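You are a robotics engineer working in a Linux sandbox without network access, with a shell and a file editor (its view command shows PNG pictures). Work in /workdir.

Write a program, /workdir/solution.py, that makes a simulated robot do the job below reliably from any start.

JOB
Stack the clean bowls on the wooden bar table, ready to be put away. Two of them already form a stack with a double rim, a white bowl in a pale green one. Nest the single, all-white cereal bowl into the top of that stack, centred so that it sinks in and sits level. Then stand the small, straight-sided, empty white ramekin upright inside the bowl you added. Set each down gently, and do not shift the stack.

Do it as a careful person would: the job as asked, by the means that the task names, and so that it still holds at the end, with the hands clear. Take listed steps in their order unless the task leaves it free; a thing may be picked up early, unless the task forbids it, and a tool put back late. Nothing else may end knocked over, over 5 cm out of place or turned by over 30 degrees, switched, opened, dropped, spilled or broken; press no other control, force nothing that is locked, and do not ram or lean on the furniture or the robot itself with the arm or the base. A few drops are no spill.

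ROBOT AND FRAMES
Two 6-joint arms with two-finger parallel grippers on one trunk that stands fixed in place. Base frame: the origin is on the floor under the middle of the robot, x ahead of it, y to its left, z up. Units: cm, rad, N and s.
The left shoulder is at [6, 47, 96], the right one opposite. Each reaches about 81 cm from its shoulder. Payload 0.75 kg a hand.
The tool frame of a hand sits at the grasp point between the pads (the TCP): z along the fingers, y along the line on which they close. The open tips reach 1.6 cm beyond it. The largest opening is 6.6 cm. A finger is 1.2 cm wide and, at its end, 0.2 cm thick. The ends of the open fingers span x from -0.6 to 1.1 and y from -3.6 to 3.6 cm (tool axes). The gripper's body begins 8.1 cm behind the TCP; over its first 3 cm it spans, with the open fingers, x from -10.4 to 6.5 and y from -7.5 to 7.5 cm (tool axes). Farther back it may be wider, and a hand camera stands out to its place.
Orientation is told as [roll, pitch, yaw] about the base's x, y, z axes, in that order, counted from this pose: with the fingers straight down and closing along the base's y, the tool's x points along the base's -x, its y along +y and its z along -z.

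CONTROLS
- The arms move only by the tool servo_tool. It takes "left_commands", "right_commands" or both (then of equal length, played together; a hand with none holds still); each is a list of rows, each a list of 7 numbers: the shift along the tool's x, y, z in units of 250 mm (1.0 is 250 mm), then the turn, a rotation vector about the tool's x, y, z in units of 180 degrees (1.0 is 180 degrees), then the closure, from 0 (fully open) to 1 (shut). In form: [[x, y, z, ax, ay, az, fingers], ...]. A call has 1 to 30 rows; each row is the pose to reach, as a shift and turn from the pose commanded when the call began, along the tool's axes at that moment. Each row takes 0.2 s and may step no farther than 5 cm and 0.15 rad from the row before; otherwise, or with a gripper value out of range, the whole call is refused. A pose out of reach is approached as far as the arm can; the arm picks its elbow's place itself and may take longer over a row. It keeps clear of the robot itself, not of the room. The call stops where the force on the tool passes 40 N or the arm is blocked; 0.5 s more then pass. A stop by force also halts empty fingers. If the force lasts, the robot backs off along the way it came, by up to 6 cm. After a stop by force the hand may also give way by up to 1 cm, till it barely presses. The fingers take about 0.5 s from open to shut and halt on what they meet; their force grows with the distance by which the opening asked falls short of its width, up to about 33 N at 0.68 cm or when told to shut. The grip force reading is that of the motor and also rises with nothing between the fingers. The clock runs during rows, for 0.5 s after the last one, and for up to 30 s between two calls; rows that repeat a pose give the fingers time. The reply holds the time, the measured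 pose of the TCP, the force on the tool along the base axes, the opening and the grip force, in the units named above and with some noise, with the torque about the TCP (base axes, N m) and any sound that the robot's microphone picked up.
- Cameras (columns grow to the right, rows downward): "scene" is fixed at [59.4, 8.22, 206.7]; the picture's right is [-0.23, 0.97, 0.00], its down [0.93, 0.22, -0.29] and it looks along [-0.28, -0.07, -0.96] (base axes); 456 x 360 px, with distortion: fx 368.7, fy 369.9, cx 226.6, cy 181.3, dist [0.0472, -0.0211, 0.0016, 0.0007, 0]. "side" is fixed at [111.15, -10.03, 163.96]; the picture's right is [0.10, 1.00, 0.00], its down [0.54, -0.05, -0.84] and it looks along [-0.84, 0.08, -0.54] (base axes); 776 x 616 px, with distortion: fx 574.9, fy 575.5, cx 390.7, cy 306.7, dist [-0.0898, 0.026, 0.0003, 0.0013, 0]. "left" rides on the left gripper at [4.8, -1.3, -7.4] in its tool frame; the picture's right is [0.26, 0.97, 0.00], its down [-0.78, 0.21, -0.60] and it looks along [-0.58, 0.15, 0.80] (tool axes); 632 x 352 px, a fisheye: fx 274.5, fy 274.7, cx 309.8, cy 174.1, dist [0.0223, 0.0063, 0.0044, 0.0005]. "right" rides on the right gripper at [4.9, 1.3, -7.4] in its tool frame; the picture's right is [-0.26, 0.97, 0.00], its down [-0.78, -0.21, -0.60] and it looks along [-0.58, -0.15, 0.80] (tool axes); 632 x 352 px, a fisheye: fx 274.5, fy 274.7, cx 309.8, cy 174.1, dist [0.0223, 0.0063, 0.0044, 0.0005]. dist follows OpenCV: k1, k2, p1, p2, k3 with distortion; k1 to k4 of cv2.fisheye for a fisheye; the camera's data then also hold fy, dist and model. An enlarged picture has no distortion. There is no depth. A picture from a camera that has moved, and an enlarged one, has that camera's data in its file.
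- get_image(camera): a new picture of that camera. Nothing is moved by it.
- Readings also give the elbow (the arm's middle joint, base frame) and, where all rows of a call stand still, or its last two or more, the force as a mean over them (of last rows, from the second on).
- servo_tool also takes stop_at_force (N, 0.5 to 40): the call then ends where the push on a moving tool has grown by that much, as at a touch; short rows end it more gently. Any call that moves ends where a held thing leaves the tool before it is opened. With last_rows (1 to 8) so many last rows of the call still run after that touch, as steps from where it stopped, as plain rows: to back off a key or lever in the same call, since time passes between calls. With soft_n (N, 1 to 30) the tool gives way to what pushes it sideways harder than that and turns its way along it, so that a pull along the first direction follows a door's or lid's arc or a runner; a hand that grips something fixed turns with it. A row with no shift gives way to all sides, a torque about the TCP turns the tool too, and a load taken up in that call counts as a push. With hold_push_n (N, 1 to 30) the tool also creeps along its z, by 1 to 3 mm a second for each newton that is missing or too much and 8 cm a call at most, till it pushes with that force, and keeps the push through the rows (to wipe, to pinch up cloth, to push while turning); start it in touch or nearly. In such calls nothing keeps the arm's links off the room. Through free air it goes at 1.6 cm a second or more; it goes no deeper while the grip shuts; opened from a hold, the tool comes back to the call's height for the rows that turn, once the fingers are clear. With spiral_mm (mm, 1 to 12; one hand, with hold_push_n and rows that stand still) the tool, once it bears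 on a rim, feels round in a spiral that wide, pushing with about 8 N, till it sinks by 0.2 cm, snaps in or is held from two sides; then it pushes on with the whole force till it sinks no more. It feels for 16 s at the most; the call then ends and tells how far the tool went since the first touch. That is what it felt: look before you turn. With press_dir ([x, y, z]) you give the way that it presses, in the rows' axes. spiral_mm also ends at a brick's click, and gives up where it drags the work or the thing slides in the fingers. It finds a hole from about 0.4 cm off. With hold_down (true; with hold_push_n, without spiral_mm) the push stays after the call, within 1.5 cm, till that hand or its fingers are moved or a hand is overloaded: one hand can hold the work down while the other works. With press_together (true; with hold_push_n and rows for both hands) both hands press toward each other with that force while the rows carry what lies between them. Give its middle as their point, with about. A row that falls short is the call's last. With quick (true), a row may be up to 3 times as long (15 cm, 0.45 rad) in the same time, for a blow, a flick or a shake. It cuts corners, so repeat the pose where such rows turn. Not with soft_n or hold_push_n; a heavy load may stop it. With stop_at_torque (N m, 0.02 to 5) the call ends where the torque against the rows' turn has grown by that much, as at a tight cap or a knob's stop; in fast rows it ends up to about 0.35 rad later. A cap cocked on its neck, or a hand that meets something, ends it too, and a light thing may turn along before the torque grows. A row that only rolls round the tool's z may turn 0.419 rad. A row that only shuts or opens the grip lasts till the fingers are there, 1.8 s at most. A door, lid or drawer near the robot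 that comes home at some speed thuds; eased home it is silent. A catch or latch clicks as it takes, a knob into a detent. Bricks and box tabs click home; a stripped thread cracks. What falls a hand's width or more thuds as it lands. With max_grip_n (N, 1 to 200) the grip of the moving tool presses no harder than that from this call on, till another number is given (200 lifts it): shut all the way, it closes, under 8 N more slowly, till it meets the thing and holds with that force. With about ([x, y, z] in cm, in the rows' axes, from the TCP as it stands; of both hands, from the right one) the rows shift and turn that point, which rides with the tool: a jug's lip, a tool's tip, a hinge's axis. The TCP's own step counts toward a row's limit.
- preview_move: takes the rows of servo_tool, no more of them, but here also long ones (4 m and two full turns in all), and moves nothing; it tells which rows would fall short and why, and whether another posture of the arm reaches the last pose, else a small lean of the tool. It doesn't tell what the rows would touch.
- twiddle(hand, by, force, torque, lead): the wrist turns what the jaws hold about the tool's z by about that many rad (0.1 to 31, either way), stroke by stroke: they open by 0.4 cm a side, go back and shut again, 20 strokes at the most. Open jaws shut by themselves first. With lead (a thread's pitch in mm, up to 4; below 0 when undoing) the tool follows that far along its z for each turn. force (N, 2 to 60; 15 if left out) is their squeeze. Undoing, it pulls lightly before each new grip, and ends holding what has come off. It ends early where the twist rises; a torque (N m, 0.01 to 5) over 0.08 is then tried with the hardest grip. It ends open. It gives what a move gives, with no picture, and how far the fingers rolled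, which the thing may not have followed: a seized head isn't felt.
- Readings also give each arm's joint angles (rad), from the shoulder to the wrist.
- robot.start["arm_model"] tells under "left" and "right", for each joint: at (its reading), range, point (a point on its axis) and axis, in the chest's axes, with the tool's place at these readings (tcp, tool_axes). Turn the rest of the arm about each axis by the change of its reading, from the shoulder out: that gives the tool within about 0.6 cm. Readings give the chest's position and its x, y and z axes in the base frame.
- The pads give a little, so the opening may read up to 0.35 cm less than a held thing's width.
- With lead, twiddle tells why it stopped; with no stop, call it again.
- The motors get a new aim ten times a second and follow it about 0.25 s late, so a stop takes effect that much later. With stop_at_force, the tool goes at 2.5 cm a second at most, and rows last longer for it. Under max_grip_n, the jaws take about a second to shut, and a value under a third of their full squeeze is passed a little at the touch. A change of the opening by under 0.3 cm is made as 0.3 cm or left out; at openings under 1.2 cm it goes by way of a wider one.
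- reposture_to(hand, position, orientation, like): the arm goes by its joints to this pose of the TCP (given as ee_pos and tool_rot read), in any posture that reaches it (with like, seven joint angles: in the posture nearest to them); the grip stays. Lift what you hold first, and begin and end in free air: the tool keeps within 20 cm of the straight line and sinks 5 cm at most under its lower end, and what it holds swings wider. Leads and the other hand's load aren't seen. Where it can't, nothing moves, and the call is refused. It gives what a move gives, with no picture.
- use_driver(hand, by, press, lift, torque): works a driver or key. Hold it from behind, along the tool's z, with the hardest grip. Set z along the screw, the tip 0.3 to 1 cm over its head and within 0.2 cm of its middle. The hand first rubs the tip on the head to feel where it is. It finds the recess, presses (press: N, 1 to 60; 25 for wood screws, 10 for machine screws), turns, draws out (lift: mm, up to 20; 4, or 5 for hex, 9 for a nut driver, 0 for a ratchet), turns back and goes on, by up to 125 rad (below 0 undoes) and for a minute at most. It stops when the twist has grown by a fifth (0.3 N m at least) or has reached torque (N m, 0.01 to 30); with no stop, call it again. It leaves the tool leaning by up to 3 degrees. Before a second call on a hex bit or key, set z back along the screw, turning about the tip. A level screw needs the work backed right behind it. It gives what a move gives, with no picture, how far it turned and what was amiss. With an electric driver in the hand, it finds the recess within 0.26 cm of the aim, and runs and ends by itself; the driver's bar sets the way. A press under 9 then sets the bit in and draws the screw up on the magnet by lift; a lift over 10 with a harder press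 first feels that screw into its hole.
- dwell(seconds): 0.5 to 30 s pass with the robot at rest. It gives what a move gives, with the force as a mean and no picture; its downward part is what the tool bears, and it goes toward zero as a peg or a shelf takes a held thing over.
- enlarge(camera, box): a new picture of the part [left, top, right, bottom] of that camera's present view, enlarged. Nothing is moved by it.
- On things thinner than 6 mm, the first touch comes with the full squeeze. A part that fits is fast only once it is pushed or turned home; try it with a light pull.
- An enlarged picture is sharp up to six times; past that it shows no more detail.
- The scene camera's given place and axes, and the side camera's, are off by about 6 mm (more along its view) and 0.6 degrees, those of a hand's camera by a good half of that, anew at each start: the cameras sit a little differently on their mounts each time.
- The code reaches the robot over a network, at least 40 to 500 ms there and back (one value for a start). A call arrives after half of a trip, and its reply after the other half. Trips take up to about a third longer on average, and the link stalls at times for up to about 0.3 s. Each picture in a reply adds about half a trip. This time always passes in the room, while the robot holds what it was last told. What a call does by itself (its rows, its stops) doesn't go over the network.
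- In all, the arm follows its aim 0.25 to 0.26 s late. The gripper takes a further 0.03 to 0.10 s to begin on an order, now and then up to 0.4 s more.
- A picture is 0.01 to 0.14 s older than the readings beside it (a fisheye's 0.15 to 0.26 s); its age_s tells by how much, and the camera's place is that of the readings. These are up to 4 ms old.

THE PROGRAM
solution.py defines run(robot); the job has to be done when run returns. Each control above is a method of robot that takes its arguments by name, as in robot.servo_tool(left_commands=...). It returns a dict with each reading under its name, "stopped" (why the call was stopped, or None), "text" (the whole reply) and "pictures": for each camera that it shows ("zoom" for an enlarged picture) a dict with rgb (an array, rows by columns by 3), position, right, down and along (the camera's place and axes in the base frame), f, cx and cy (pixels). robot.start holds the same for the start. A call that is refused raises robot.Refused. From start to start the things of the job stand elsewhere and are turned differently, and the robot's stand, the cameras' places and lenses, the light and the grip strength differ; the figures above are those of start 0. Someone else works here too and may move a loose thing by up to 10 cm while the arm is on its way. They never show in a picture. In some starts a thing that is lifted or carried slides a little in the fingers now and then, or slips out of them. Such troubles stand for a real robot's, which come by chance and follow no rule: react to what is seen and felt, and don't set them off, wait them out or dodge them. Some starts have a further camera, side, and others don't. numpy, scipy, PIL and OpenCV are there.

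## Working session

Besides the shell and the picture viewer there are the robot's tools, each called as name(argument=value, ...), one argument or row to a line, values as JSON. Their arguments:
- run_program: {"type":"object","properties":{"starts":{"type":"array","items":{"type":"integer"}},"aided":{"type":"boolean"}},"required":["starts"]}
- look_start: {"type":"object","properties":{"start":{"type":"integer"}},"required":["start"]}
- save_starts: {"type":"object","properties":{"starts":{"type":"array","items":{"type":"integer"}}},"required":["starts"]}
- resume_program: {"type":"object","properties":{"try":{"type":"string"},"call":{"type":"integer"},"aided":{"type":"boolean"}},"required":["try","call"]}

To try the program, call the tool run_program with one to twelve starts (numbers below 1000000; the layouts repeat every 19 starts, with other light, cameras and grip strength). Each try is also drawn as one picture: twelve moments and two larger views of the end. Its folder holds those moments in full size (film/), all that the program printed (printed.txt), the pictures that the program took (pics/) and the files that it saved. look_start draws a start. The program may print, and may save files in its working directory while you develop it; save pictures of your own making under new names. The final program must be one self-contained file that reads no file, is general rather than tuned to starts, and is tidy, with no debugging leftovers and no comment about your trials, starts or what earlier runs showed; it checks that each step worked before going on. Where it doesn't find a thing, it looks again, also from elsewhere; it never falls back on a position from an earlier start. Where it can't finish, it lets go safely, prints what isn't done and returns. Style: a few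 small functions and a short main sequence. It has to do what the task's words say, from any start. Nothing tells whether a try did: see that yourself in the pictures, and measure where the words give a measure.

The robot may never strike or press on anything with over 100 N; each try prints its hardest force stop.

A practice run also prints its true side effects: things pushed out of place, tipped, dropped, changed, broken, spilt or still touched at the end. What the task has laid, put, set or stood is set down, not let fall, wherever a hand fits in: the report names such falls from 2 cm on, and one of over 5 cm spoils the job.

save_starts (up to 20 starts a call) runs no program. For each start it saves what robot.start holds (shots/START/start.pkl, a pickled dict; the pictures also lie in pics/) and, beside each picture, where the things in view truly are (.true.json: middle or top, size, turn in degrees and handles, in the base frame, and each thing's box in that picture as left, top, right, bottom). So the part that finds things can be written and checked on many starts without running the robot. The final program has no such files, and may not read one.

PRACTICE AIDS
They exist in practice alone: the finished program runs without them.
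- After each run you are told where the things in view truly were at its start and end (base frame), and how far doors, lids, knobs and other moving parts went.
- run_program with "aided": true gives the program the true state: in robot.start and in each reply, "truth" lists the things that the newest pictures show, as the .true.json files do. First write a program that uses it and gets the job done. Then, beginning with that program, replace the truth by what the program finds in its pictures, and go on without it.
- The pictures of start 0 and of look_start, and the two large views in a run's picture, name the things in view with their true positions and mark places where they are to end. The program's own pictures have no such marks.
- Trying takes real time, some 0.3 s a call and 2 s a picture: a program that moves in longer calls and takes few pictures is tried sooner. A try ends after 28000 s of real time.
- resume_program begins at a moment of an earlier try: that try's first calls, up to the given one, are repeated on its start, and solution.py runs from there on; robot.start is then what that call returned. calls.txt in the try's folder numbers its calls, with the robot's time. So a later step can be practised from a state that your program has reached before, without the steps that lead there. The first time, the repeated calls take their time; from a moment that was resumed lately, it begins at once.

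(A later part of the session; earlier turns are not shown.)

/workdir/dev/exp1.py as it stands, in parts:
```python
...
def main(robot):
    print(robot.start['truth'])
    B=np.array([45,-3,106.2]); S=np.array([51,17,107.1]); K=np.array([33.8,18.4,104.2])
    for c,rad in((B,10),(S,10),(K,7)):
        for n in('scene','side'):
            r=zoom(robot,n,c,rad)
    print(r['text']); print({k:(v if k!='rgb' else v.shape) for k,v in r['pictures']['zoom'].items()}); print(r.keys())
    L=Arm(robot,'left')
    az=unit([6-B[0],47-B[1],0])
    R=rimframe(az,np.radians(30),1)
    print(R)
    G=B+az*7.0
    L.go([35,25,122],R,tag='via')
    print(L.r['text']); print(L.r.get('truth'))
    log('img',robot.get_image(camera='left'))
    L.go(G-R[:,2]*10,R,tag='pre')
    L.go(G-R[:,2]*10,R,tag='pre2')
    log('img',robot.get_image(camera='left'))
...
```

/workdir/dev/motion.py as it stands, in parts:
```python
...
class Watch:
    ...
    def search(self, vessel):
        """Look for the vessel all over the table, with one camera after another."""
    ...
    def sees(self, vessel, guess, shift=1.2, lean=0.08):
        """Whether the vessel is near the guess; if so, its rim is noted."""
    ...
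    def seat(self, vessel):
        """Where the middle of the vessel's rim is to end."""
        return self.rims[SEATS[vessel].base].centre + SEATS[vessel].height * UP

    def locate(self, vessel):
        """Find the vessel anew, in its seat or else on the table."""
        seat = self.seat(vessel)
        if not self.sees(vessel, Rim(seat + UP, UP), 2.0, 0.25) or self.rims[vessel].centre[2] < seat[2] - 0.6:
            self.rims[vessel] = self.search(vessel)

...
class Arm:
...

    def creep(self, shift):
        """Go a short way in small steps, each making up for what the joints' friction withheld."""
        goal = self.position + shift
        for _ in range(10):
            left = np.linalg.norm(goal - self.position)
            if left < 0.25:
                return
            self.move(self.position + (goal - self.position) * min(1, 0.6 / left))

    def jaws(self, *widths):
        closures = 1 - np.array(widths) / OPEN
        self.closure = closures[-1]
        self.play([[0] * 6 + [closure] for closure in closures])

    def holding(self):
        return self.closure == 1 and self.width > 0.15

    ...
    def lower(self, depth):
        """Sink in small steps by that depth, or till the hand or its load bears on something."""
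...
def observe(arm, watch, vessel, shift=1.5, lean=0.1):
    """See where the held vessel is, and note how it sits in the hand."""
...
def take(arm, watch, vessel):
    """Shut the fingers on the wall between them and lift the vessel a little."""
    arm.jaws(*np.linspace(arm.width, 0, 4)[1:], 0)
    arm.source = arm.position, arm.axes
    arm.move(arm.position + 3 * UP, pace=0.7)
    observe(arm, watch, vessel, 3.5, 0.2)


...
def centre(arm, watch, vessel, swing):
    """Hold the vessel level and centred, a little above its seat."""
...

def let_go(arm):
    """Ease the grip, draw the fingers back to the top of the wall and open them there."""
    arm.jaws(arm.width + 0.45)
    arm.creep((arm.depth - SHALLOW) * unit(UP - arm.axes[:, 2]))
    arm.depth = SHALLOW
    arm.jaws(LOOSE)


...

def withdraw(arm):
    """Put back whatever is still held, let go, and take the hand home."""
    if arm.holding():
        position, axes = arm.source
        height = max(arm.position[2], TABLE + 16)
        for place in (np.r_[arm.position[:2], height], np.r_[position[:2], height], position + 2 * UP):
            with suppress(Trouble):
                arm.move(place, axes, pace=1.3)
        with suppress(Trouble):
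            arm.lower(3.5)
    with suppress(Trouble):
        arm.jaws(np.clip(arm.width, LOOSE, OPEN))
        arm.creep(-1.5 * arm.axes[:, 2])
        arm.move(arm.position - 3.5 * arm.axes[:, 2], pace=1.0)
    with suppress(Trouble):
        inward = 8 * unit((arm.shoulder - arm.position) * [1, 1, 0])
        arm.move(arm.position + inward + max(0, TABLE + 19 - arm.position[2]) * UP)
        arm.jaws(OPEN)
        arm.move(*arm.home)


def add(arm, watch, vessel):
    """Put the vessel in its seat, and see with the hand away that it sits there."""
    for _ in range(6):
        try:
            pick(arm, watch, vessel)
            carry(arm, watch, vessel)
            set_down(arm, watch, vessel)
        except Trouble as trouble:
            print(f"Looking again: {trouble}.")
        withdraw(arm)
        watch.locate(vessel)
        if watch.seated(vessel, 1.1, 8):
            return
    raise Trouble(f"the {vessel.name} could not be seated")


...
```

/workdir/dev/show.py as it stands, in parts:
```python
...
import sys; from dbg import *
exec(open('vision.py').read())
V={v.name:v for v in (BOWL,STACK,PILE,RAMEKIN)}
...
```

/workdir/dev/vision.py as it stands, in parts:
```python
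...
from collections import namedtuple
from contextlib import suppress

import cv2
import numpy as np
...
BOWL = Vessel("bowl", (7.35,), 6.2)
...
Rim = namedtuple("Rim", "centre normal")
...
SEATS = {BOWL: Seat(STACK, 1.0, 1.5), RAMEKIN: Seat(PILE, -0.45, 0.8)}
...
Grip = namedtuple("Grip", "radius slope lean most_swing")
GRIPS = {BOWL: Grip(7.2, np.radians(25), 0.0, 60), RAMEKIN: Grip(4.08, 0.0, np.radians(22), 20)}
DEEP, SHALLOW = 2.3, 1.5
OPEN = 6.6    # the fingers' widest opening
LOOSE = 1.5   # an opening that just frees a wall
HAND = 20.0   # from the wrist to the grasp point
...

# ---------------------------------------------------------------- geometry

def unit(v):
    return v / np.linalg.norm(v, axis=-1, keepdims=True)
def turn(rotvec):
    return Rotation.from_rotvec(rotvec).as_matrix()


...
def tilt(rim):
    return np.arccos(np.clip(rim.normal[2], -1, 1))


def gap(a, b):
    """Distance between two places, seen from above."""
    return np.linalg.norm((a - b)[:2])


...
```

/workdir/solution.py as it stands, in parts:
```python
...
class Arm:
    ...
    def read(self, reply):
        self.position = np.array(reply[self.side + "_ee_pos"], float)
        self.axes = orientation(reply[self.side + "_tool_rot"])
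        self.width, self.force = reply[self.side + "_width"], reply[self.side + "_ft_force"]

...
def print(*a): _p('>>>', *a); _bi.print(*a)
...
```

```bash
cd /workdir/runs; sh(){ awk -v a="#$2 " -v b="#$3 " 'index($0,a){p=1} p{print} p&&index($0,b){exit}' $1/trace.txt | grep -v outline | cut -c1-205; echo; }; sh 014_start25 147 168; sh 014_start24 184 208
```

```text
#147 t171.1 lower n3 d[-0.07  0.01  0.21] r0 p[42.01, 16.2, 108.1] F[15.5, -11.2, 7.2] w0.29 g33.0 q6 2.545 
#148 t172.4 lower n3 d[-0.07  0.01  0.21] r0 p[42.0, 16.18, 107.9] F[16.7, -11.5, 6.8] w0.29 g33.0 q6 2.545 
#149 t173.8 lower n3 d[-0.07  0.01  0.21] r0 p[41.99, 16.19, 107.58] F[15.5, -12.4, 6.4] w0.29 g32.8 q6 2.541 
#150 t175.2 lower n3 d[-0.07  0.01  0.21] r0 p[42.0, 16.18, 107.45] F[17.0, -12.4, 6.9] w0.29 g33.1 q6 2.539 
#151 t176.6 lower n3 d[-0.07  0.01  0.21] r0 p[42.03, 16.19, 107.38] F[16.9, -11.7, 7.5] w0.29 g33.3 q6 2.538 
#152 t177.9 lower n3 d[-0.07  0.01  0.21] r0 p[42.06, 16.2, 107.33] F[14.5, -10.0, 6.2] w0.29 g33.3 q6 2.536 
#153 t179.4 lower n3 d[-0.07  0.01  0.21] r0 p[42.06, 16.17, 107.29] F[15.5, -10.9, 9.8] w0.29 g33.1 q6 2.536 
#154 t180.8 lower n3 d[-0.07  0.01  0.21] r0 p[42.06, 16.19, 107.25] F[15.7, -11.1, 11.6] w0.29 g33.1 q6 2.532 
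#155 t182.2 lower n3 d[ 0.09 -0.01 -0.23] r0 p[42.05, 16.2, 107.25] F[5.2, -3.4, -2.9] w0.29 g33.4 q6 2.532 
  fit[set_down] ramekin sc,si,ri#158 c[ 46.63  17.88 107.86] n[-0.02  0.01] dg0.1 share 0.32 [0.55 0.1  0.31] | true [45.8, 17.1, 105.6] t1 y-5.0 err [0.88 0.75 0.14] sage [45.9, 17.1, 104.1] y89.0
#159 t186.2 let_go n1 d[0. 0. 0.] r0 p[42.03, 16.26, 107.27] F[0.7, -0.3, 0.9] w0.79 g0.0 q6 2.532 
#160 t187.6 creep n3 d[ 0.1  -0.02 -0.59] r0 p[41.82, 16.45, 107.46] F[-3.4, 3.2, -8.7] w0.79 g0.1 q6 2.538 
#161 t189.0 creep n3 d[ 0.29 -0.14 -0.51] r0 p[41.86, 16.39, 108.42] F[-5.8, 5.5, -10.4] w0.79 g0.1 q6 2.541 
#162 t190.4 creep n3 d[-0.08 -0.08  0.36] r0 p[41.88, 16.39, 108.46] F[-2.8, 2.3, -2.6] w0.79 g0.5 q6 2.541 
#163 t191.8 creep n3 d[-0.1  -0.05  0.39] r0 p[42.02, 16.3, 108.37] F[2.8, -3.2, 3.3] w0.79 g0.1 q6 2.532 
#164 t193.2 creep n3 d[-0.2   0.04  0.26] r0 p[41.99, 16.31, 107.94] F[9.1, -6.1, 7.8] w0.79 g0.0 q6 2.531 
#165 t194.4 let_go n1 d[0. 0. 0.] r0 p[41.98, 16.32, 107.92] F[7.2, -5.5, 5.3] w1.51 g0.1 q6 2.531 
  fit[set_down] ramekin sc,si,ri#168 c[ 46.72  17.88 107.8 ] n[0.13 0.13] dg0.1 share 0.38 [0.73 0.   0.39] | true [45.5, 16.9, 105.6] t11 y-7.0 err [0.95 0.7  0.12] sage [45.8, 17.1, 104.1] y89.0

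#184 t229.5 lower n3 d[-0.09 -0.    0.2 ] r0 p[52.57, 16.12, 106.56] F[29.1, -16.1, 10.7] w0.62 g32.8 q6 2.517 
#185 t230.9 lower n3 d[-0.09 -0.    0.2 ] r0 p[52.56, 16.13, 106.57] F[28.6, -16.5, 10.6] w0.62 g33.3 q6 2.517 
#186 t232.3 lower n3 d[-0.09 -0.    0.2 ] r0 p[52.55, 16.13, 106.47] F[27.1, -14.8, 10.9] w0.62 g32.1 q6 2.513 
#187 t233.7 lower n3 d[-0.09 -0.    0.2 ] r0 p[52.56, 16.13, 106.46] F[23.3, -13.6, 9.4] w0.62 g33.2 q6 2.513 
#188 t235.1 lower n3 d[-0.09 -0.    0.2 ] r0 p[52.63, 16.1, 106.39] F[25.5, -13.9, 11.8] w0.62 g32.9 q6 2.51 
#189 t236.5 lower n3 d[-0.09 -0.    0.2 ] r0 p[52.62, 16.11, 106.38] F[25.6, -15.2, 12.1] w0.62 g32.8 q6 2.508 
#190 t237.8 lower n3 d[-0.09  0.    0.2 ] r0 p[52.61, 16.11, 106.39] F[26.1, -14.0, 12.2] w0.62 g32.5 q6 2.508 
#191 t239.2 lower n3 d[-0.09  0.    0.2 ] r0 p[52.55, 16.13, 106.38] F[25.3, -13.7, 13.2] w0.62 g33.3 q6 2.503 
#192 t240.7 lower n3 d[-0.09  0.    0.2 ] r0 p[52.54, 16.13, 106.38] F[20.7, -11.4, 13.2] w0.62 g33.4 q6 2.501 
#193 t242.1 lower n3 d[-0.09  0.    0.2 ] r0 p[52.53, 16.1, 106.37] F[23.1, -13.0, 15.2] w0.62 g33.4 q6 2.501 
#194 t243.5 lower n3 d[-0.09  0.    0.2 ] r0 p[52.53, 16.09, 106.36] F[17.6, -10.5, 13.4] w0.62 g32.9 q6 2.499 
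#195 t244.9 lower n3 d[ 0.11 -0.   -0.23] r0 p[52.52, 16.1, 106.35] F[14.5, -8.7, 8.6] w0.62 g32.9 q6 2.499 
  fit[set_down] ramekin sc,si,ri#198 c[ 55.74  18.37 107.78] n[-0.11  0.08] dg0.1 share 0.60 [0.57 0.63 0.59] | true [56.0, 17.1, 105.5] t8 y15.0 err [-0.03  1.1   0.18] sage [55.8, 17.2, 104.1] y93.0
#199 t249.1 let_go n1 d[0. 0. 0.] r0 p[52.63, 16.17, 106.42] F[10.1, -4.4, 5.9] w1.08 g0.1 q6 2.499 
#200 t250.5 creep n3 d[ 0.13 -0.   -0.59] r0 p[52.41, 16.31, 106.33] F[-0.1, 0.8, -2.9] w1.08 g0.1 q6 2.499 
#201 t251.9 creep n3 d[ 0.28 -0.09 -0.52] r0 p[52.36, 16.48, 107.27] F[-17.1, 9.5, -11.7] w1.1 g0.0 q6 2.499 
#202 t253.3 creep n3 d[ 0.17 -0.11  0.16] r0 p[52.42, 16.42, 107.67] F[-22.0, 12.4, -13.5] w1.12 g0.4 q6 2.499 
#203 t254.7 creep n3 d[-0.08 -0.07  0.48] r0 p[52.49, 16.26, 107.71] F[-0.2, 1.3, 4.1] w1.12 g0.3 q6 2.499 
#204 t256.1 creep n3 d[-0.25 -0.07  0.45] r0 p[52.59, 16.14, 107.27] F[5.1, -3.2, 8.6] w1.12 g0.1 q6 2.499 
#205 t258.0 let_go n1 d[0. 0. 0.] r0 p[52.59, 16.14, 107.23] F[5.2, -3.3, 4.2] w1.52 g0.0 q6 2.498 
  fit[set_down] ramekin sc,si,ri#208 c[ 55.66  18.23 107.68] n[-0.14  0.08] dg0.2 share 0.56 [0.56 0.57 0.55] | true [56.0, 16.9, 105.4] t10 y9.0 err [-0.03  1.15  0.19] sage [55.7, 17.1, 104.1] y91.0
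```

```bash
cd /workdir/runs; sh(){ awk -v a="#$2 " -v b="#$3 " 'index($0,a){p=1} p{print} p&&index($0,b){exit}' $1/trace.txt | grep -v outline | cut -c1-205; echo; }; sh 014_start28 152 173; sh 014_start27 66 74
```

```text
#152 t170.5 lower n3 d[-0.07  0.02  0.21] r0 p[52.06, 15.83, 107.9] F[26.7, -15.4, 11.2] w0.65 g33.7 q6 2.545 
#153 t171.9 lower n3 d[-0.07  0.02  0.21] r0 p[52.08, 15.8, 107.57] F[26.2, -16.5, 10.9] w0.65 g33.3 q6 2.545 
#154 t173.2 lower n3 d[-0.07  0.02  0.21] r0 p[52.06, 15.81, 107.27] F[28.1, -16.4, 11.8] w0.65 g32.8 q6 2.545 
#155 t174.6 lower n3 d[-0.07  0.02  0.21] r0 p[52.09, 15.8, 107.02] F[27.6, -16.4, 11.6] w0.65 g33.1 q6 2.543 
#156 t175.9 lower n3 d[-0.07  0.02  0.21] r0 p[52.01, 15.84, 106.79] F[28.2, -17.3, 10.4] w0.65 g32.5 q6 2.543 
#157 t177.2 lower n3 d[-0.07  0.02  0.21] r0 p[52.02, 15.82, 106.51] F[28.6, -16.8, 9.5] w0.65 g33.3 q6 2.539 
#158 t178.5 lower n3 d[-0.07  0.02  0.21] r0 p[52.0, 15.82, 106.37] F[24.3, -15.6, 8.9] w0.65 g32.8 q6 2.538 
#159 t179.9 lower n3 d[-0.07  0.02  0.21] r0 p[52.03, 15.8, 106.36] F[22.4, -13.9, 10.5] w0.65 g33.0 q6 2.538 
#160 t181.2 lower n3 d[-0.07  0.02  0.21] r0 p[52.03, 15.82, 106.33] F[25.5, -15.7, 10.8] w0.65 g32.5 q6 2.536 
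#161 t182.6 lower n3 d[-0.07  0.02  0.21] r0 p[52.01, 15.83, 106.33] F[26.6, -15.8, 12.1] w0.65 g33.2 q6 2.536 
#162 t183.9 lower n3 d[-0.07  0.02  0.21] r0 p[52.02, 15.84, 106.34] F[24.4, -14.9, 13.9] w0.65 g32.6 q6 2.536 
#163 t185.2 lower n3 d[ 0.08 -0.02 -0.23] r0 p[51.99, 15.86, 106.35] F[4.2, -2.7, -3.7] w0.65 g32.9 q6 2.536 
  fit[set_down] ramekin sc,si,ri#166 c[ 56.85  16.02 107.82] n[-0.1   0.08] dg0.1 share 0.46 [0.51 0.49 0.38] | true [55.6, 17.0, 105.6] t6 y29.0 err [ 1.46 -1.14  0.11] sage [55.5, 17.2, 104.1] y89.0
#167 t188.5 let_go n1 d[0. 0. 0.] r0 p[52.04, 16.03, 106.44] F[-1.6, 1.8, -8.0] w1.11 g0.0 q6 2.532 
#168 t189.9 creep n3 d[ 0.1  -0.03 -0.59] r0 p[51.84, 16.03, 107.02] F[-10.8, 7.7, -11.8] w1.15 g0.0 q6 2.532 
#169 t191.2 creep n3 d[ 0.01 -0.16 -0.2 ] r0 p[51.8, 16.02, 107.34] F[-12.5, 8.2, -10.9] w1.15 g0.0 q6 2.532 
#170 t192.2 let_go n1 d[0. 0. 0.] r0 p[51.8, 16.02, 107.5] F[-14.5, 8.3, -10.8] w1.55 g0.1 q6 2.532 
  fit[set_down] ramekin sc,si,ri#173 c[ 56.8   15.99 107.7 ] n[-0.09  0.05] dg0.1 share 0.49 [0.54 0.37 0.56] | true [55.6, 17.0, 105.5] t5 y29.0 err [ 1.39 -1.13  0.1 ] sage [55.5, 17.1, 104.1] y88.0

  fit[set_down] bowl sc,si,ri#66 c[ 45.01  13.07 109.12] n[-0.01  0.02] dg0.0 share 0.84 [0.73 0.92 0.82] | true [46.0, 11.9, 106.0] t1 y119.0 err [-0.95  1.11  0.02] sage [46.0, 12.0, 104.1] y90.0
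#67 t75.5 let_go n1 d[0. 0. 0.] r0 p[40.85, 16.77, 108.01] F[-4.1, 4.3, -4.0] w0.84 g0.1 q6 1.618 
#68 t76.9 creep n3 d[-0.03 -0.11 -0.59] r0 p[40.81, 16.92, 108.2] F[1.5, 0.8, -9.8] w0.88 g0.1 q6 1.618 
#69 t78.2 creep n3 d[ 0.06 -0.19 -0.56] r0 p[40.58, 16.91, 108.56] F[-2.4, 3.3, -9.6] w0.94 g1.2 q6 1.62 
#70 t79.6 creep n3 d[-0.06 -0.22 -0.16] r0 p[40.6, 16.9, 108.98] F[-4.7, 4.8, -10.9] w0.94 g0.8 q6 1.62 
#71 t81.0 let_go n1 d[0. 0. 0.] r0 p[40.55, 16.95, 108.99] F[4.0, -2.8, 4.3] w1.54 g0.6 q6 1.62 
  fit[set_down] bowl sc,si,ri#74 c[ 44.58  13.16 108.25] n[0.02 0.  ] dg1.0 share 0.83 [0.74 0.9  0.85] | true [45.4, 12.1, 105.2] t2 y123.0 err [-0.89  1.06 -0.05] sage [45.5, 12.1, 104.1] y87.0
```

```bash
cd /workdir/runs; sh(){ awk -v a="#$2 " -v b="#$3 " 'index($0,a){p=1} p{print} p&&index($0,b){exit}' $1/trace.txt | grep -v outline | cut -c1-190; echo; }; grep swing 014_start2[48]/trace.txt; sh 014_start28 104 151 | grep -v lower | cut -c1-185
```

```text
014_start24/trace.txt:  swing 0 pitch 0
014_start24/trace.txt:  swing 10 pitch 0
014_start24/trace.txt:  swing 0 pitch 0
014_start28/trace.txt:  swing 0 pitch 0
014_start28/trace.txt:  swing 0 pitch 0
#104 t124.1 take n7 d[ 0.95  0.01 -2.84] r0 p[34.51, 18.82, 105.2] F[-8.2, 7.3, -10.2] w0.71 g33.1 q6 2.48 
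  fit[take] ramekin sc,si,ri#107 c[ 39.51  17.79 106.36] n[ 0.03 -0.01] dg1.9 share 0.40 [0.62 0.21 0.36] | true [38.1, 19.1, 104.3] t1 y18.0 err [ 1.33 -1.29 -0.06] 
#108 t128.8 carry n9 d[ 3.43 -2.11 -7.61] r2 p[36.82, 18.39, 113.85] F[-13.8, 9.5, -13.8] w0.71 g32.9 q6 2.525 
  fit[carry] ramekin sc,si,ri#111 c[ 41.66  17.39 115.11] n[-0.04  0.03] dg0.2 share 0.48 [0.21 0.57 0.65] | true [40.4, 18.8, 113.1] t2 y18.0 err [ 1.34 -1.46 -0.11] 
#112 t134.4 carry n14 d[  5.67 -13.89   2.31] r13 p[51.88, 16.49, 113.71] F[-23.7, 13.2, -18.1] w0.65 g33.0 q6 2.522 
  fit[carry] ramekin sc,si,ri#115 c[ 56.54  16.87 115.25] n[-0.16  0.18] dg0.7 share 0.47 [0.67 0.1  0.61] | true [55.5, 17.6, 113.2] t14 y29.0 err [ 1.38 -1.12 -0.01] 
  fit[carry] stack of three sc,si,ri#118 c[ 56.86  16.03 108.31] n[ 0.03 -0.01] dg0.1 share 0.54 [0.74 0.23 0.67] | true [55.3, 17.2, 105.3] t3 y17.0 err [ 1.46 -1.14 -0.09] 
#119 t140.0 centre n4 d[-0.56  0.38  2.45] r5 p[52.32, 16.03, 111.37] F[-16.0, 11.2, -10.1] w0.65 g32.6 q6 2.539 
  fit[centre] ramekin sc,si,ri#122 c[ 57.03  16.29 112.88] n[-0.16  0.11] dg0.1 share 0.44 [0.62 0.12 0.59] | true [56.0, 17.2, 110.8] t10 y29.0 err [ 1.36 -1.14  0.  ] 
#123 t143.7 centre n4 d[-0.84  0.62  1.84] r4 p[51.99, 15.75, 109.68] F[5.6, -2.7, 7.2] w0.65 g33.6 q6 2.55 
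  fit[centre] ramekin sc,si,ri#126 c[ 56.73  15.93 111.04] n[-0.11  0.08] dg0.1 share 0.42 [0.57 0.12 0.56] | true [55.6, 16.9, 108.9] t7 y29.0 err [ 1.37 -1.13  0.04] 
#127 t147.0 centre n3 d[-0.32 -0.04  0.36] r1 p[51.87, 15.82, 109.03] F[-7.2, 3.7, -2.6] w0.65 g33.3 q6 2.543 
  fit[centre] ramekin sc,si,ri#130 c[ 56.61  15.95 110.39] n[-0.09  0.05] dg0.1 share 0.40 [0.55 0.13 0.51] | true [55.4, 16.9, 108.2] t6 y28.0 err [ 1.4  -1.06  0.08] 
#131 t150.3 centre n3 d[-0.02 -0.19 -0.08] r1 p[52.02, 15.91, 108.83] F[-2.7, -0.1, 2.2] w0.65 g33.2 q6 2.545 
  fit[centre] ramekin sc,si,ri#134 c[ 56.89  16.07 110.26] n[-0.11  0.06] dg0.2 share 0.39 [0.5  0.39 0.26] | true [55.6, 17.1, 108.0] t6 y29.0 err [ 1.52 -1.17  0.16] 
#135 t153.6 centre n3 d[ 0.03  0.1  -0.36] r1 p[51.95, 15.99, 108.81] F[-23.3, 13.2, -16.0] w0.65 g33.1 q6 2.545 
  fit[centre] ramekin sc,si,ri#138 c[ 56.79  16.15 110.25] n[-0.1   0.06] dg0.1 share 0.41 [0.52 0.43 0.28] | true [55.5, 17.1, 108.0] t6 y29.0 err [ 1.5  -1.07  0.14] 
#139 t156.9 centre n3 d[ 0.12  0.05 -0.25] r1 p[52.04, 15.95, 108.56] F[6.4, -3.2, 2.7] w0.65 g33.3 q6 2.545 
  fit[centre] ramekin sc,si,ri#142 c[ 56.86  16.1  109.91] n[-0.07  0.07] dg0.1 share 0.41 [0.5  0.15 0.57] | true [55.6, 17.1, 107.7] t6 y29.0 err [ 1.41 -1.15  0.1 ] 
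#143 t160.4 centre n3 d[ 0.11  0.03 -0.48] r1 p[52.11, 15.98, 108.33] F[19.4, -9.4, 6.3] w0.65 g32.9 q6 2.539 
  fit[centre] ramekin sc,si,ri#146 c[ 56.93  16.11 109.72] n[-0.08  0.06] dg0.0 share 0.40 [0.5  0.15 0.56] | true [55.7, 17.1, 107.5] t6 y29.0 err [ 1.39 -1.12  0.12] 
#147 t163.9 centre n3 d[ 0.19  0.1  -0.69] r1 p[51.88, 15.95, 108.51] F[-6.6, 4.9, -12.2] w0.65 g33.4 q6 2.545 
```

```bash
cd /workdir/runs; for s in 22 24 25 26 27 28; do echo == $s; grep -E "take n4|fit\[take\] ram" 014_start$s/trace.txt | tail -4 | cut -c1-170; grep -E "fit\[centre\] ram" 014_start$s/trace.txt | grep -oE " t[0-9]+ " | tr -d '\n'; echo; done
```

```text
== 22
#24 t25.4 take n4 d[0. 0. 0.] r0 p[41.1, -2.2, 105.21] F[-0.9, 2.5, 0.7] w0.53 g26.0 q6 1.566 
#95 t95.7 take n4 d[0. 0. 0.] r0 p[31.21, 11.79, 103.54] F[-7.5, 6.7, 0.5] w0.39 g26.1 q6 2.44 
  fit[take] ramekin sc,si,ri#99 c[ 35.38  11.27 106.38] n[-0.01 -0.01] dg0.5 share 0.50 [0.68 0.12 0.7 ] | true [34.9, 11.8, 104.2] t1 y-57.0 err [ 0.5  -0.51  0.06] 
 t4  t0  t0 
== 24
#130 t170.8 take n4 d[0. 0. 0.] r0 p[35.78, 13.98, 103.26] F[3.1, 0.4, 5.3] w0.64 g32.6 q6 2.45 
  fit[take] ramekin sc,si,ri#134 c[ 39.05  15.22 106.68] n[-0.03  0.  ] dg1.4 share 0.61 [0.68 0.58 0.63] | true [39.0, 14.0, 104.2] t2 y0.0 err [0.12 1.22 0.36] 
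#209 t261.8 take n4 d[0. 0. 0.] r0 p[52.54, 16.09, 107.24] F[-2.0, 0.7, -0.1] w0.4 g32.7 q6 2.499 
  fit[take] ramekin sc,si,ri#213 c[ 56.11  18.05 109.76] n[-0.04  0.11] dg1.4 share 0.60 [0.58 0.61 0.6 ] | true [56.2, 16.7, 107.5] t7 y3.0 err [-0.    1.11  0.15] 
 t10  t5  t5  t5  t5  t5  t6  t7  t5  t5  t4  t4  t4  t4 
== 25
#113 t132.7 take n4 d[0. 0. 0.] r0 p[25.46, 21.79, 103.56] F[0.7, -1.0, 8.9] w0.32 g32.7 q6 2.443 
  fit[take] ramekin sc,si,ri#117 c[ 29.94  22.98 106.21] n[ 0.02 -0.  ] dg1.1 share 0.51 [0.75 0.05 0.75] | true [28.9, 22.0, 104.2] t2 y-14.0 err [ 1.    0.99 -0.11] 
#169 t199.3 take n4 d[0. 0. 0.] r0 p[41.98, 16.3, 107.83] F[2.9, -2.7, 1.6] w0.29 g33.1 q6 2.529 
  fit[take] ramekin sc,si,ri#173 c[ 46.32  18.06 110.93] n[-0.03  0.07] dg0.6 share 0.30 [0.53 0.   0.35] | true [45.5, 17.1, 108.7] t4 y-5.0 err [0.88 0.82 0.11] 
 t3  t1  t0  t0  t2  t2  t2  t1  t1  t0 
== 26
#27 t33.0 take n4 d[0. 0. 0.] r0 p[29.65, -3.5, 105.49] F[3.8, -5.1, 7.1] w0.34 g33.0 q6 1.538 
#96 t111.6 take n4 d[0. 0. 0.] r0 p[24.62, 17.01, 104.09] F[-0.8, 0.3, 4.1] w0.76 g33.1 q6 2.368 
  fit[take] ramekin sc,si,ri#100 c[ 29.47  16.79 106.35] n[ 0.01 -0.01] dg0.9 share 0.65 [0.68 0.6  0.66] | true [28.5, 16.7, 104.3] t1 y-136.0 err [ 0.95  0.12 -0.06] 
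 t2  t2  t2 
== 27
#25 t32.4 take n4 d[0. 0. 0.] r0 p[37.42, -0.93, 105.02] F[3.8, -6.3, 6.8] w0.35 g26.9 q6 1.569 
#99 t120.2 take n4 d[0. 0. 0.] r0 p[26.34, 17.37, 102.99] F[2.7, -1.1, 7.7] w0.77 g27.2 q6 2.478 
  fit[take] ramekin sc,si,ri#103 c[ 28.68  17.47 106.51] n[ 0.01 -0.02] dg1.8 share 0.51 [0.74 0.64 0.15] | true [29.5, 16.3, 104.2] t0 y97.0 err [-0.83  1.2   0.19] 
 t2  t2 
== 28
#26 t33.2 take n4 d[0. 0. 0.] r0 p[39.21, 1.89, 104.94] F[-3.6, 4.0, -0.2] w0.36 g33.1 q6 1.567 
#103 t122.0 take n4 d[0. 0. 0.] r0 p[34.69, 18.79, 103.03] F[0.0, 0.4, 5.4] w0.71 g33.0 q6 2.463 
  fit[take] ramekin sc,si,ri#107 c[ 39.51  17.79 106.36] n[ 0.03 -0.01] dg1.9 share 0.40 [0.62 0.21 0.36] | true [38.1, 19.1, 104.3] t1 y18.0 err [ 1.33 -1.29 -0.06] 
 t10  t7  t6  t6  t6  t6  t6 
```

```bash
cd /workdir/dev; cat > exp_rel.py <<'E'
import numpy as np
from scipy.spatial.transform import Rotation
MODE='@'
UP=np.array([0,0,1.])
def unit(v): return v/np.linalg.norm(v)
def run(robot):
    S={}
    def rd(r):
        S['p']=np.array(r['left_ee_pos']); S['R']=Rotation.from_euler('xyz',r['left_tool_rot']).as_matrix()*[-1,1,-1]; S['w']=r['left_width']; S['F']=r['left_ft_force']; S['g']=r['left_finger_force']
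    def look(tag):
        r=robot.get_image(camera='scene'); rd(r); T=r['truth']
        sg=[t for t in T if t['name']=='sage bowl'][0]; b=max([t for t in T if t['name']=='cereal bowl'],key=lambda t:t['centre'][2])
        print(tag,S['p'],'Fz',S['F'][2],'w',S['w'],'g',S['g'],'| bowl',b['centre'],b['tilt'],b['yaw'],'stack',sg['centre'][:2],sg['yaw'])
    def jaws(*ws):
        S['c']=1-ws[-1]/6.6; rd(robot.servo_tool(left_commands=[[0]*6+[1-w/6.6] for w in ws]))
    def move(d):
        s=d@S['R']/25; rd(robot.servo_tool(left_commands=[[*(s*k),0,0,0,S['c']] for k in (.5,1,1)]))
    def creep(d,tag='creep'):
        goal=S['p']+d
        for _ in range(8):
            left=goal-S['p']
            if left@unit(d)<0.2: break
            move(left*min(1,.6/np.linalg.norm(left))); look(tag)
    look('start'); z=S['R'][:,2]; w=S['w']
    if MODE=='A':
        jaws(w+.45); look('ease'); creep(.8*unit(UP-z)); jaws(1.6); look('open')
    if MODE=='B':
        jaws(w+.45); look('ease'); jaws(w+.8); look('more'); jaws(1.6); look('open')
    if MODE=='C':
        jaws(w+.75); look('ease'); creep(.8*UP); jaws(1.6); look('open')
    creep(-1.5*z,'out')
E
sed "s/@'/A'/" exp_rel.py > ../solution.py
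```

```text
(no output)
```

resume_program(
  try="014_start27",
  call=66,
  aided=true,
)

```text
start 27: the program crashed; ended at 73 s after 1 calls; force stops 0; side effects: cereal bowl is still touched; sage bowl is still touched; picture: runs/015_start27/film.png
truly, at the start (base frame, cm): cereal bowl middle [40.0, -8.0, 103.1], turned 90.0 degrees; pantry bowl top [46.0, 12.0, 100.5], turned 90.0 degrees; ramekin middle [29.9, 16.3, 102.1], turned 96.0 degrees; sage bowl middle [46.0, 12.0, 104.0], turned 90.0 degrees; cereal bowl middle [46.0, 12.0, 103.1], turned 90.0 degrees
truly, at the end (base frame, cm): cereal bowl middle [46.0, 11.9, 106.0], turned 119.0 degrees; pantry bowl top [46.0, 12.0, 100.5], turned 90.0 degrees; ramekin middle [29.9, 16.3, 102.1], turned 96.0 degrees; sage bowl middle [46.0, 12.0, 104.1], turned 90.0 degrees; cereal bowl middle [46.0, 12.0, 103.1], turned 90.0 degrees
Traceback (most recent call last):
  File "solution.py", line 24, in run
    look('start'); z=S['R'][:,2]; w=S['w']
    ~~~~^^^^^^^^^
  File "solution.py", line 11, in look
    r=robot.get_image(camera='scene'); rd(r); T=r['truth']
                                       ~~^^^
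  File "solution.py", line 9, in rd
    S['p']=np.array(r['left_ee_pos']); S['R']=Rotation.from_euler('xyz',r['left_tool_rot']).as_matrix()*[-1,1,-1]; S['w']=r['left_width']; S['F']=r['left_ft_force']; S['g']=r['left_finger_force']
                    ~^^^^^^^^^^^^^^^
KeyError: 'left_ee_pos'
```

```bash
cd /workdir/dev; sed -i "s/r=robot.get_image(camera='scene'); rd(r); T=/r=robot.get_image(camera='scene'); T=/; s/    look('start');/    rd(robot.dwell(seconds=0.5)); look('start');/" exp_rel.py; sed "s/@'/A'/" exp_rel.py > ../solution.py
```

```text
(no output)
```

resume_program(
  try="014_start27",
  call=66,
  aided=true,
)

```text
start 27: the program ran to its end; ended at 87 s after 16 calls; force stops 0; side effects: none; picture: runs/016_start27/film.png
truly, at the start (base frame, cm): cereal bowl middle [40.0, -8.0, 103.1], turned 90.0 degrees; pantry bowl top [46.0, 12.0, 100.5], turned 90.0 degrees; ramekin middle [29.9, 16.3, 102.1], turned 96.0 degrees; sage bowl middle [46.0, 12.0, 104.0], turned 90.0 degrees; cereal bowl middle [46.0, 12.0, 103.1], turned 90.0 degrees
truly, at the end (base frame, cm): cereal bowl middle [45.4, 12.1, 105.2], turned 123.0 degrees; pantry bowl top [45.5, 12.1, 100.5], turned 87.0 degrees; ramekin middle [29.9, 16.3, 102.1], turned 96.0 degrees; sage bowl middle [45.5, 12.1, 104.1], turned 87.0 degrees; cereal bowl middle [45.5, 12.1, 103.1], turned 87.0 degrees
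start [ 40.89  16.72 107.97] Fz 2.2 w 0.35 g 26.8 | bowl [46.0, 12.0, 106.0] 1 119.0 stack [45.9, 12.0] 90.0
ease [ 40.95  16.68 108.05] Fz -3.2 w 0.84 g 0.0 | bowl [45.9, 12.0, 105.9] 2 119.0 stack [45.9, 12.0] 89.0
creep [ 40.8   16.95 108.21] Fz -9.3 w 0.88 g 0.0 | bowl [45.7, 12.2, 105.8] 2 117.0 stack [45.5, 12.1] 87.0
creep [ 40.62  16.9  108.78] Fz -11.5 w 0.94 g 1.4 | bowl [45.4, 11.9, 105.4] 4 124.0 stack [45.5, 12.1] 87.0
open [ 40.55  16.93 108.81] Fz 0.8 w 1.65 g 0.0 | bowl [45.4, 12.0, 105.2] 2 123.0 stack [45.5, 12.1] 87.0
out [ 40.53  16.89 109.39] Fz -10.5 w 1.65 g 1.3 | bowl [45.4, 12.2, 105.3] 3 123.0 stack [45.5, 12.1] 87.0
out [ 40.34  16.99 109.5 ] Fz 0.0 w 1.65 g 0.0 | bowl [45.4, 12.1, 105.2] 2 123.0 stack [45.5, 12.1] 87.0
out [ 40.14  17.17 110.05] Fz -8.5 w 1.65 g 0.1 | bowl [45.4, 12.1, 105.2] 2 123.0 stack [45.5, 12.1] 87.0
```

```bash
cd /workdir/dev; sed "s/@'/B'/" exp_rel.py > ../solution.py
```

```text
(no output)
```

resume_program(
  try="014_start27",
  call=66,
  aided=true,
)

```text
start 27: the program ran to its end; ended at 87 s after 16 calls; force stops 0; side effects: cereal bowl is still touched; picture: runs/017_start27/film.png
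truly, at the start (base frame, cm): cereal bowl middle [40.0, -8.0, 103.1], turned 90.0 degrees; pantry bowl top [46.0, 12.0, 100.5], turned 90.0 degrees; ramekin middle [29.9, 16.3, 102.1], turned 96.0 degrees; sage bowl middle [46.0, 12.0, 104.0], turned 90.0 degrees; cereal bowl middle [46.0, 12.0, 103.1], turned 90.0 degrees
truly, at the end (base frame, cm): cereal bowl middle [44.8, 12.4, 105.9], turned 123.0 degrees; pantry bowl top [45.2, 12.3, 100.5], turned 86.0 degrees; ramekin middle [29.9, 16.3, 102.1], turned 96.0 degrees; sage bowl middle [45.2, 12.3, 104.1], turned 86.0 degrees; cereal bowl middle [45.2, 12.3, 103.1], turned 86.0 degrees
start [ 40.89  16.72 107.97] Fz 2.2 w 0.35 g 26.8 | bowl [46.0, 12.0, 106.0] 1 119.0 stack [45.9, 12.0] 90.0
ease [ 40.96  16.68 108.05] Fz 4.1 w 0.84 g 0.0 | bowl [45.9, 12.0, 105.9] 2 119.0 stack [45.9, 12.0] 89.0
more [ 40.97  16.67 108.07] Fz 1.4 w 1.08 g 0.0 | bowl [45.9, 12.0, 105.9] 2 118.0 stack [45.8, 12.1] 89.0
open [ 40.98  16.66 108.07] Fz 6.3 w 1.5 g 0.1 | bowl [45.8, 12.2, 106.0] 4 118.0 stack [45.7, 12.1] 89.0
out [ 40.82  16.9  108.07] Fz -7.8 w 1.5 g 0.0 | bowl [45.6, 12.2, 106.0] 4 117.0 stack [45.5, 12.2] 87.0
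out [ 40.63  16.92 108.5 ] Fz -8.9 w 1.57 g 0.0 | bowl [45.2, 12.1, 105.5] 1 123.0 stack [45.2, 12.3] 86.0
out [ 40.46  17.03 108.9 ] Fz -9.6 w 1.61 g 0.9 | bowl [45.0, 12.3, 105.4] 4 123.0 stack [45.2, 12.3] 86.0
out [ 40.46  16.98 109.88] Fz -11.3 w 1.61 g 1.1 | bowl [44.8, 12.4, 105.8] 8 123.0 stack [45.2, 12.3] 86.0
```

```bash
cd /workdir/dev; sed "s/@'/C'/" exp_rel.py > ../solution.py
```

```text
(no output)
```

resume_program(
  try="014_start27",
  call=66,
  aided=true,
)

```text
start 27: the program ran to its end; ended at 89 s after 18 calls; force stops 0; side effects: none; picture: runs/018_start27/film.png
truly, at the start (base frame, cm): cereal bowl middle [40.0, -8.0, 103.1], turned 90.0 degrees; pantry bowl top [46.0, 12.0, 100.5], turned 90.0 degrees; ramekin middle [29.9, 16.3, 102.1], turned 96.0 degrees; sage bowl middle [46.0, 12.0, 104.0], turned 90.0 degrees; cereal bowl middle [46.0, 12.0, 103.1], turned 90.0 degrees
truly, at the end (base frame, cm): cereal bowl middle [45.4, 12.3, 105.3], turned 123.0 degrees; pantry bowl top [45.5, 12.1, 100.5], turned 87.0 degrees; ramekin middle [29.9, 16.3, 102.1], turned 96.0 degrees; sage bowl middle [45.5, 12.1, 104.1], turned 87.0 degrees; cereal bowl middle [45.5, 12.1, 103.1], turned 87.0 degrees
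start [ 40.89  16.72 107.97] Fz 2.2 w 0.35 g 26.8 | bowl [46.0, 12.0, 106.0] 1 119.0 stack [45.9, 12.0] 90.0
ease [ 40.95  16.68 108.06] Fz -3.3 w 1.08 g 0.0 | bowl [45.9, 12.1, 106.0] 3 119.0 stack [45.8, 12.1] 89.0
creep [ 40.83  16.92 108.29] Fz -10.7 w 1.12 g 0.0 | bowl [45.6, 12.2, 105.7] 2 119.0 stack [45.5, 12.1] 87.0
creep [ 40.77  16.86 109.09] Fz -11.6 w 1.19 g 1.4 | bowl [45.6, 12.3, 105.6] 5 122.0 stack [45.5, 12.1] 87.0
open [ 40.69  16.93 109.08] Fz 0.8 w 1.61 g 0.6 | bowl [45.5, 12.4, 105.4] 4 122.0 stack [45.5, 12.1] 87.0
out [ 40.66  16.81 109.43] Fz -11.0 w 1.61 g 1.0 | bowl [45.4, 12.3, 105.5] 5 122.0 stack [45.5, 12.1] 87.0
out [ 40.53  16.9  109.58] Fz -8.0 w 1.61 g 1.0 | bowl [45.3, 12.4, 105.5] 6 122.0 stack [45.5, 12.1] 87.0
out [ 40.4   17.04 109.98] Fz -7.6 w 1.57 g 0.0 | bowl [45.4, 12.3, 105.3] 4 123.0 stack [45.5, 12.1] 87.0
out [ 40.21  17.25 110.49] Fz -9.7 w 1.57 g 0.1 | bowl [45.4, 12.3, 105.3] 4 123.0 stack [45.5, 12.1] 87.0
```

```bash
cd /workdir/dev; python3 - <<'E'
s=open('exp_rel.py').read()
s=s.replace("    rd(robot.dwell","""    def hoist(h,tag):
        sh=np.array([6,47,96.]); goal=S['p'][2]+h
        for _ in range(10):
            if S['p'][2]>goal-.15: return
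            hinge=unit(np.cross(S['p']-20*S['R'][:,2]-sh,UP)); rv=hinge*.5/np.linalg.norm((S['p']-sh)[:2])
            d=Rotation.from_rotvec(rv).apply(S['p']-sh)+sh-S['p']
            row=np.r_[d@S['R']/25,rv@S['R']/np.pi]
            rd(robot.servo_tool(left_commands=[[*(row*k),S['c']] for k in (.5,1,1)])); look(tag)
    rd(robot.dwell""")
s=s.replace("    creep(-1.5*z,'out')","""    if MODE=='D':
        jaws(w+.45); look('ease'); hoist(.9,'hoist'); jaws(1.6); look('open'); hoist(1.5,'out'); return
    creep(-1.5*z,'out')""")
open('exp_rel.py','w').write(s)
E
sed "s/@'/D'/" exp_rel.py > ../solution.py
```

```text
(no output)
```

resume_program(
  try="014_start27",
  call=66,
  aided=true,
)

```text
start 27: the program ran to its end; ended at 91 s after 20 calls; force stops 0; side effects: none; picture: runs/019_start27/film.png
truly, at the start (base frame, cm): cereal bowl middle [40.0, -8.0, 103.1], turned 90.0 degrees; pantry bowl top [46.0, 12.0, 100.5], turned 90.0 degrees; ramekin middle [29.9, 16.3, 102.1], turned 96.0 degrees; sage bowl middle [46.0, 12.0, 104.0], turned 90.0 degrees; cereal bowl middle [46.0, 12.0, 103.1], turned 90.0 degrees
truly, at the end (base frame, cm): cereal bowl middle [45.4, 12.2, 105.3], turned 124.0 degrees; pantry bowl top [45.7, 12.1, 100.5], turned 88.0 degrees; ramekin middle [29.9, 16.3, 102.1], turned 96.0 degrees; sage bowl middle [45.7, 12.1, 104.1], turned 88.0 degrees; cereal bowl middle [45.7, 12.1, 103.1], turned 88.0 degrees
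start [ 40.89  16.72 107.97] Fz 2.2 w 0.35 g 26.8 | bowl [46.0, 12.0, 106.0] 1 119.0 stack [45.9, 12.0] 90.0
ease [ 40.96  16.68 108.05] Fz 4.1 w 0.84 g 0.0 | bowl [45.9, 12.0, 105.9] 2 119.0 stack [45.9, 12.0] 89.0
hoist [ 40.9   16.81 108.  ] Fz -5.6 w 0.84 g 0.0 | bowl [45.8, 12.0, 105.9] 2 118.0 stack [45.8, 12.0] 88.0
hoist [ 40.79  16.88 108.43] Fz 1.2 w 0.94 g 1.7 | bowl [45.6, 12.0, 105.4] 2 125.0 stack [45.7, 12.1] 88.0
hoist [ 40.59  17.03 108.69] Fz -6.6 w 0.91 g 0.4 | bowl [45.4, 12.2, 105.3] 4 125.0 stack [45.7, 12.1] 88.0
hoist [ 40.45  17.07 109.33] Fz 1.7 w 0.91 g 1.4 | bowl [45.4, 12.2, 105.4] 5 125.0 stack [45.7, 12.1] 88.0
open [ 40.4   17.15 109.38] Fz 3.6 w 1.61 g 0.1 | bowl [45.4, 12.2, 105.3] 4 124.0 stack [45.7, 12.1] 88.0
out [ 40.35  17.21 109.83] Fz -7.5 w 1.61 g 0.1 | bowl [45.4, 12.2, 105.3] 4 124.0 stack [45.7, 12.1] 88.0
out [ 40.25  17.4  110.61] Fz 5.4 w 1.61 g 0.1 | bowl [45.4, 12.2, 105.3] 4 124.0 stack [45.7, 12.1] 88.0
out [ 40.14  17.5  111.04] Fz -0.1 w 1.61 g 0.0 | bowl [45.4, 12.2, 105.3] 4 124.0 stack [45.7, 12.1] 88.0
```

```bash
cd /workdir/dev; cp motion.py motion_014.py; cp vision.py vision_014.py; python3 - <<'E'
v=open('vision.py').read(); m=open('motion.py').read()
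def rep(s,a,b):
    assert s.count(a)==1,a
    return s.replace(a,b)
def between(s,a,b,new):
    i=s.index(a); j=s.index(b,i)
    return s[:i]+new+s[j:]
v=rep(v,'np.radians(22)','np.radians(30)')
v=rep(v,'LOOSE = 1.5 ','LOOSE = 1.6 ')
m=between(m,'    def creep(self','    def jaws(self','''    def hoist(self, height):
        """Rise a little by the shoulder alone: the hand swerves when all its joints reverse."""
        goal = self.position[2] + height
        for _ in range(12):
            if self.position[2] > goal - 0.15:
                return
            hinge = unit(np.cross(self.position - HAND * self.axes[:, 2] - self.shoulder, UP))
            swung = turn(hinge * 0.4 / gap(self.position, self.shoulder))
            self.move(self.shoulder + swung @ (self.position - self.shoulder), swung @ self.axes)

''')
m=rep(m,'''    arm.move(arm.position + 3 * UP, pace=0.7)
''','''    arm.hoist(1.0)
    arm.move(arm.position + 2 * UP, pace=0.7)
''')
m=between(m,'def let_go(arm)','def withdraw(arm)','''def let_go(arm, vessel):
    """Open the fingers. A deep grip on the bowl is first drawn back from the stack's rim."""
    if vessel is BOWL and arm.depth > SHALLOW:
        arm.jaws(arm.width + 0.45)
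        arm.hoist(arm.depth - SHALLOW)
        arm.depth = SHALLOW
    arm.jaws(LOOSE)


def set_down(arm, watch, vessel):
    """Lower the vessel into its seat. Redo it if it sits askew, turned a little if it sits high."""
    swings = cycle(np.radians([0, 12, -12, -6, 6]))
    swing = next(swings)
    for _ in range(6):
        if not arm.holding():
            take(arm, watch, vessel)
        centre(arm, watch, vessel, swing)
        arm.lower(3.2)
        rim = observe(arm, watch, vessel)
        if watch.rise(vessel) < SEATS[vessel].leeway:
            let_go(arm, vessel)
            if watch.sees(vessel, rim) and watch.seated(vessel, 0.6, 4):
                return
        if watch.rise(vessel) > 0.6:
            swing = next(swings)


''')
m=rep(m,'''        arm.creep(-1.5 * arm.axes[:, 2])
''','''        arm.hoist(1.5)
''')
m=between(m,'    def locate(self','\n\n# ------','''    def rise(self, vessel):
        """How far above its seat the vessel was last seen."""
        return self.rims[vessel].centre[2] - self.seat(vessel)[2]

    def locate(self, vessel):
        """Find the vessel anew, in its seat or else on the table."""
        if not self.sees(vessel, Rim(self.seat(vessel) + UP, UP), 2.0, 0.25) or self.rise(vessel) < -0.6:
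            self.rims[vessel] = self.search(vessel)

    def seated(self, vessel, rise, degrees):
        rim = self.rims[vessel]
        centred = gap(rim.centre, self.seat(vessel)) < 1.2
        return centred and self.rise(vessel) < rise and np.degrees(tilt(rim)) < degrees
''')
m=rep(m,'watch.seated(vessel, 1.1, 8)','watch.seated(vessel, 1.1, 6.5)')
v=rep(v,'from contextlib import suppress\n','from contextlib import suppress\nfrom itertools import cycle\n')
open('vision.py','w').write(v); open('motion.py','w').write(m)
E
cat vision.py motion.py wrap.py > ../solution.py; python3 -m pyflakes ../solution.py 2>/dev/null | head; python3 -c "import ast;ast.parse(open('/workdir/solution.py').read())"
```

```text
(no output)
```

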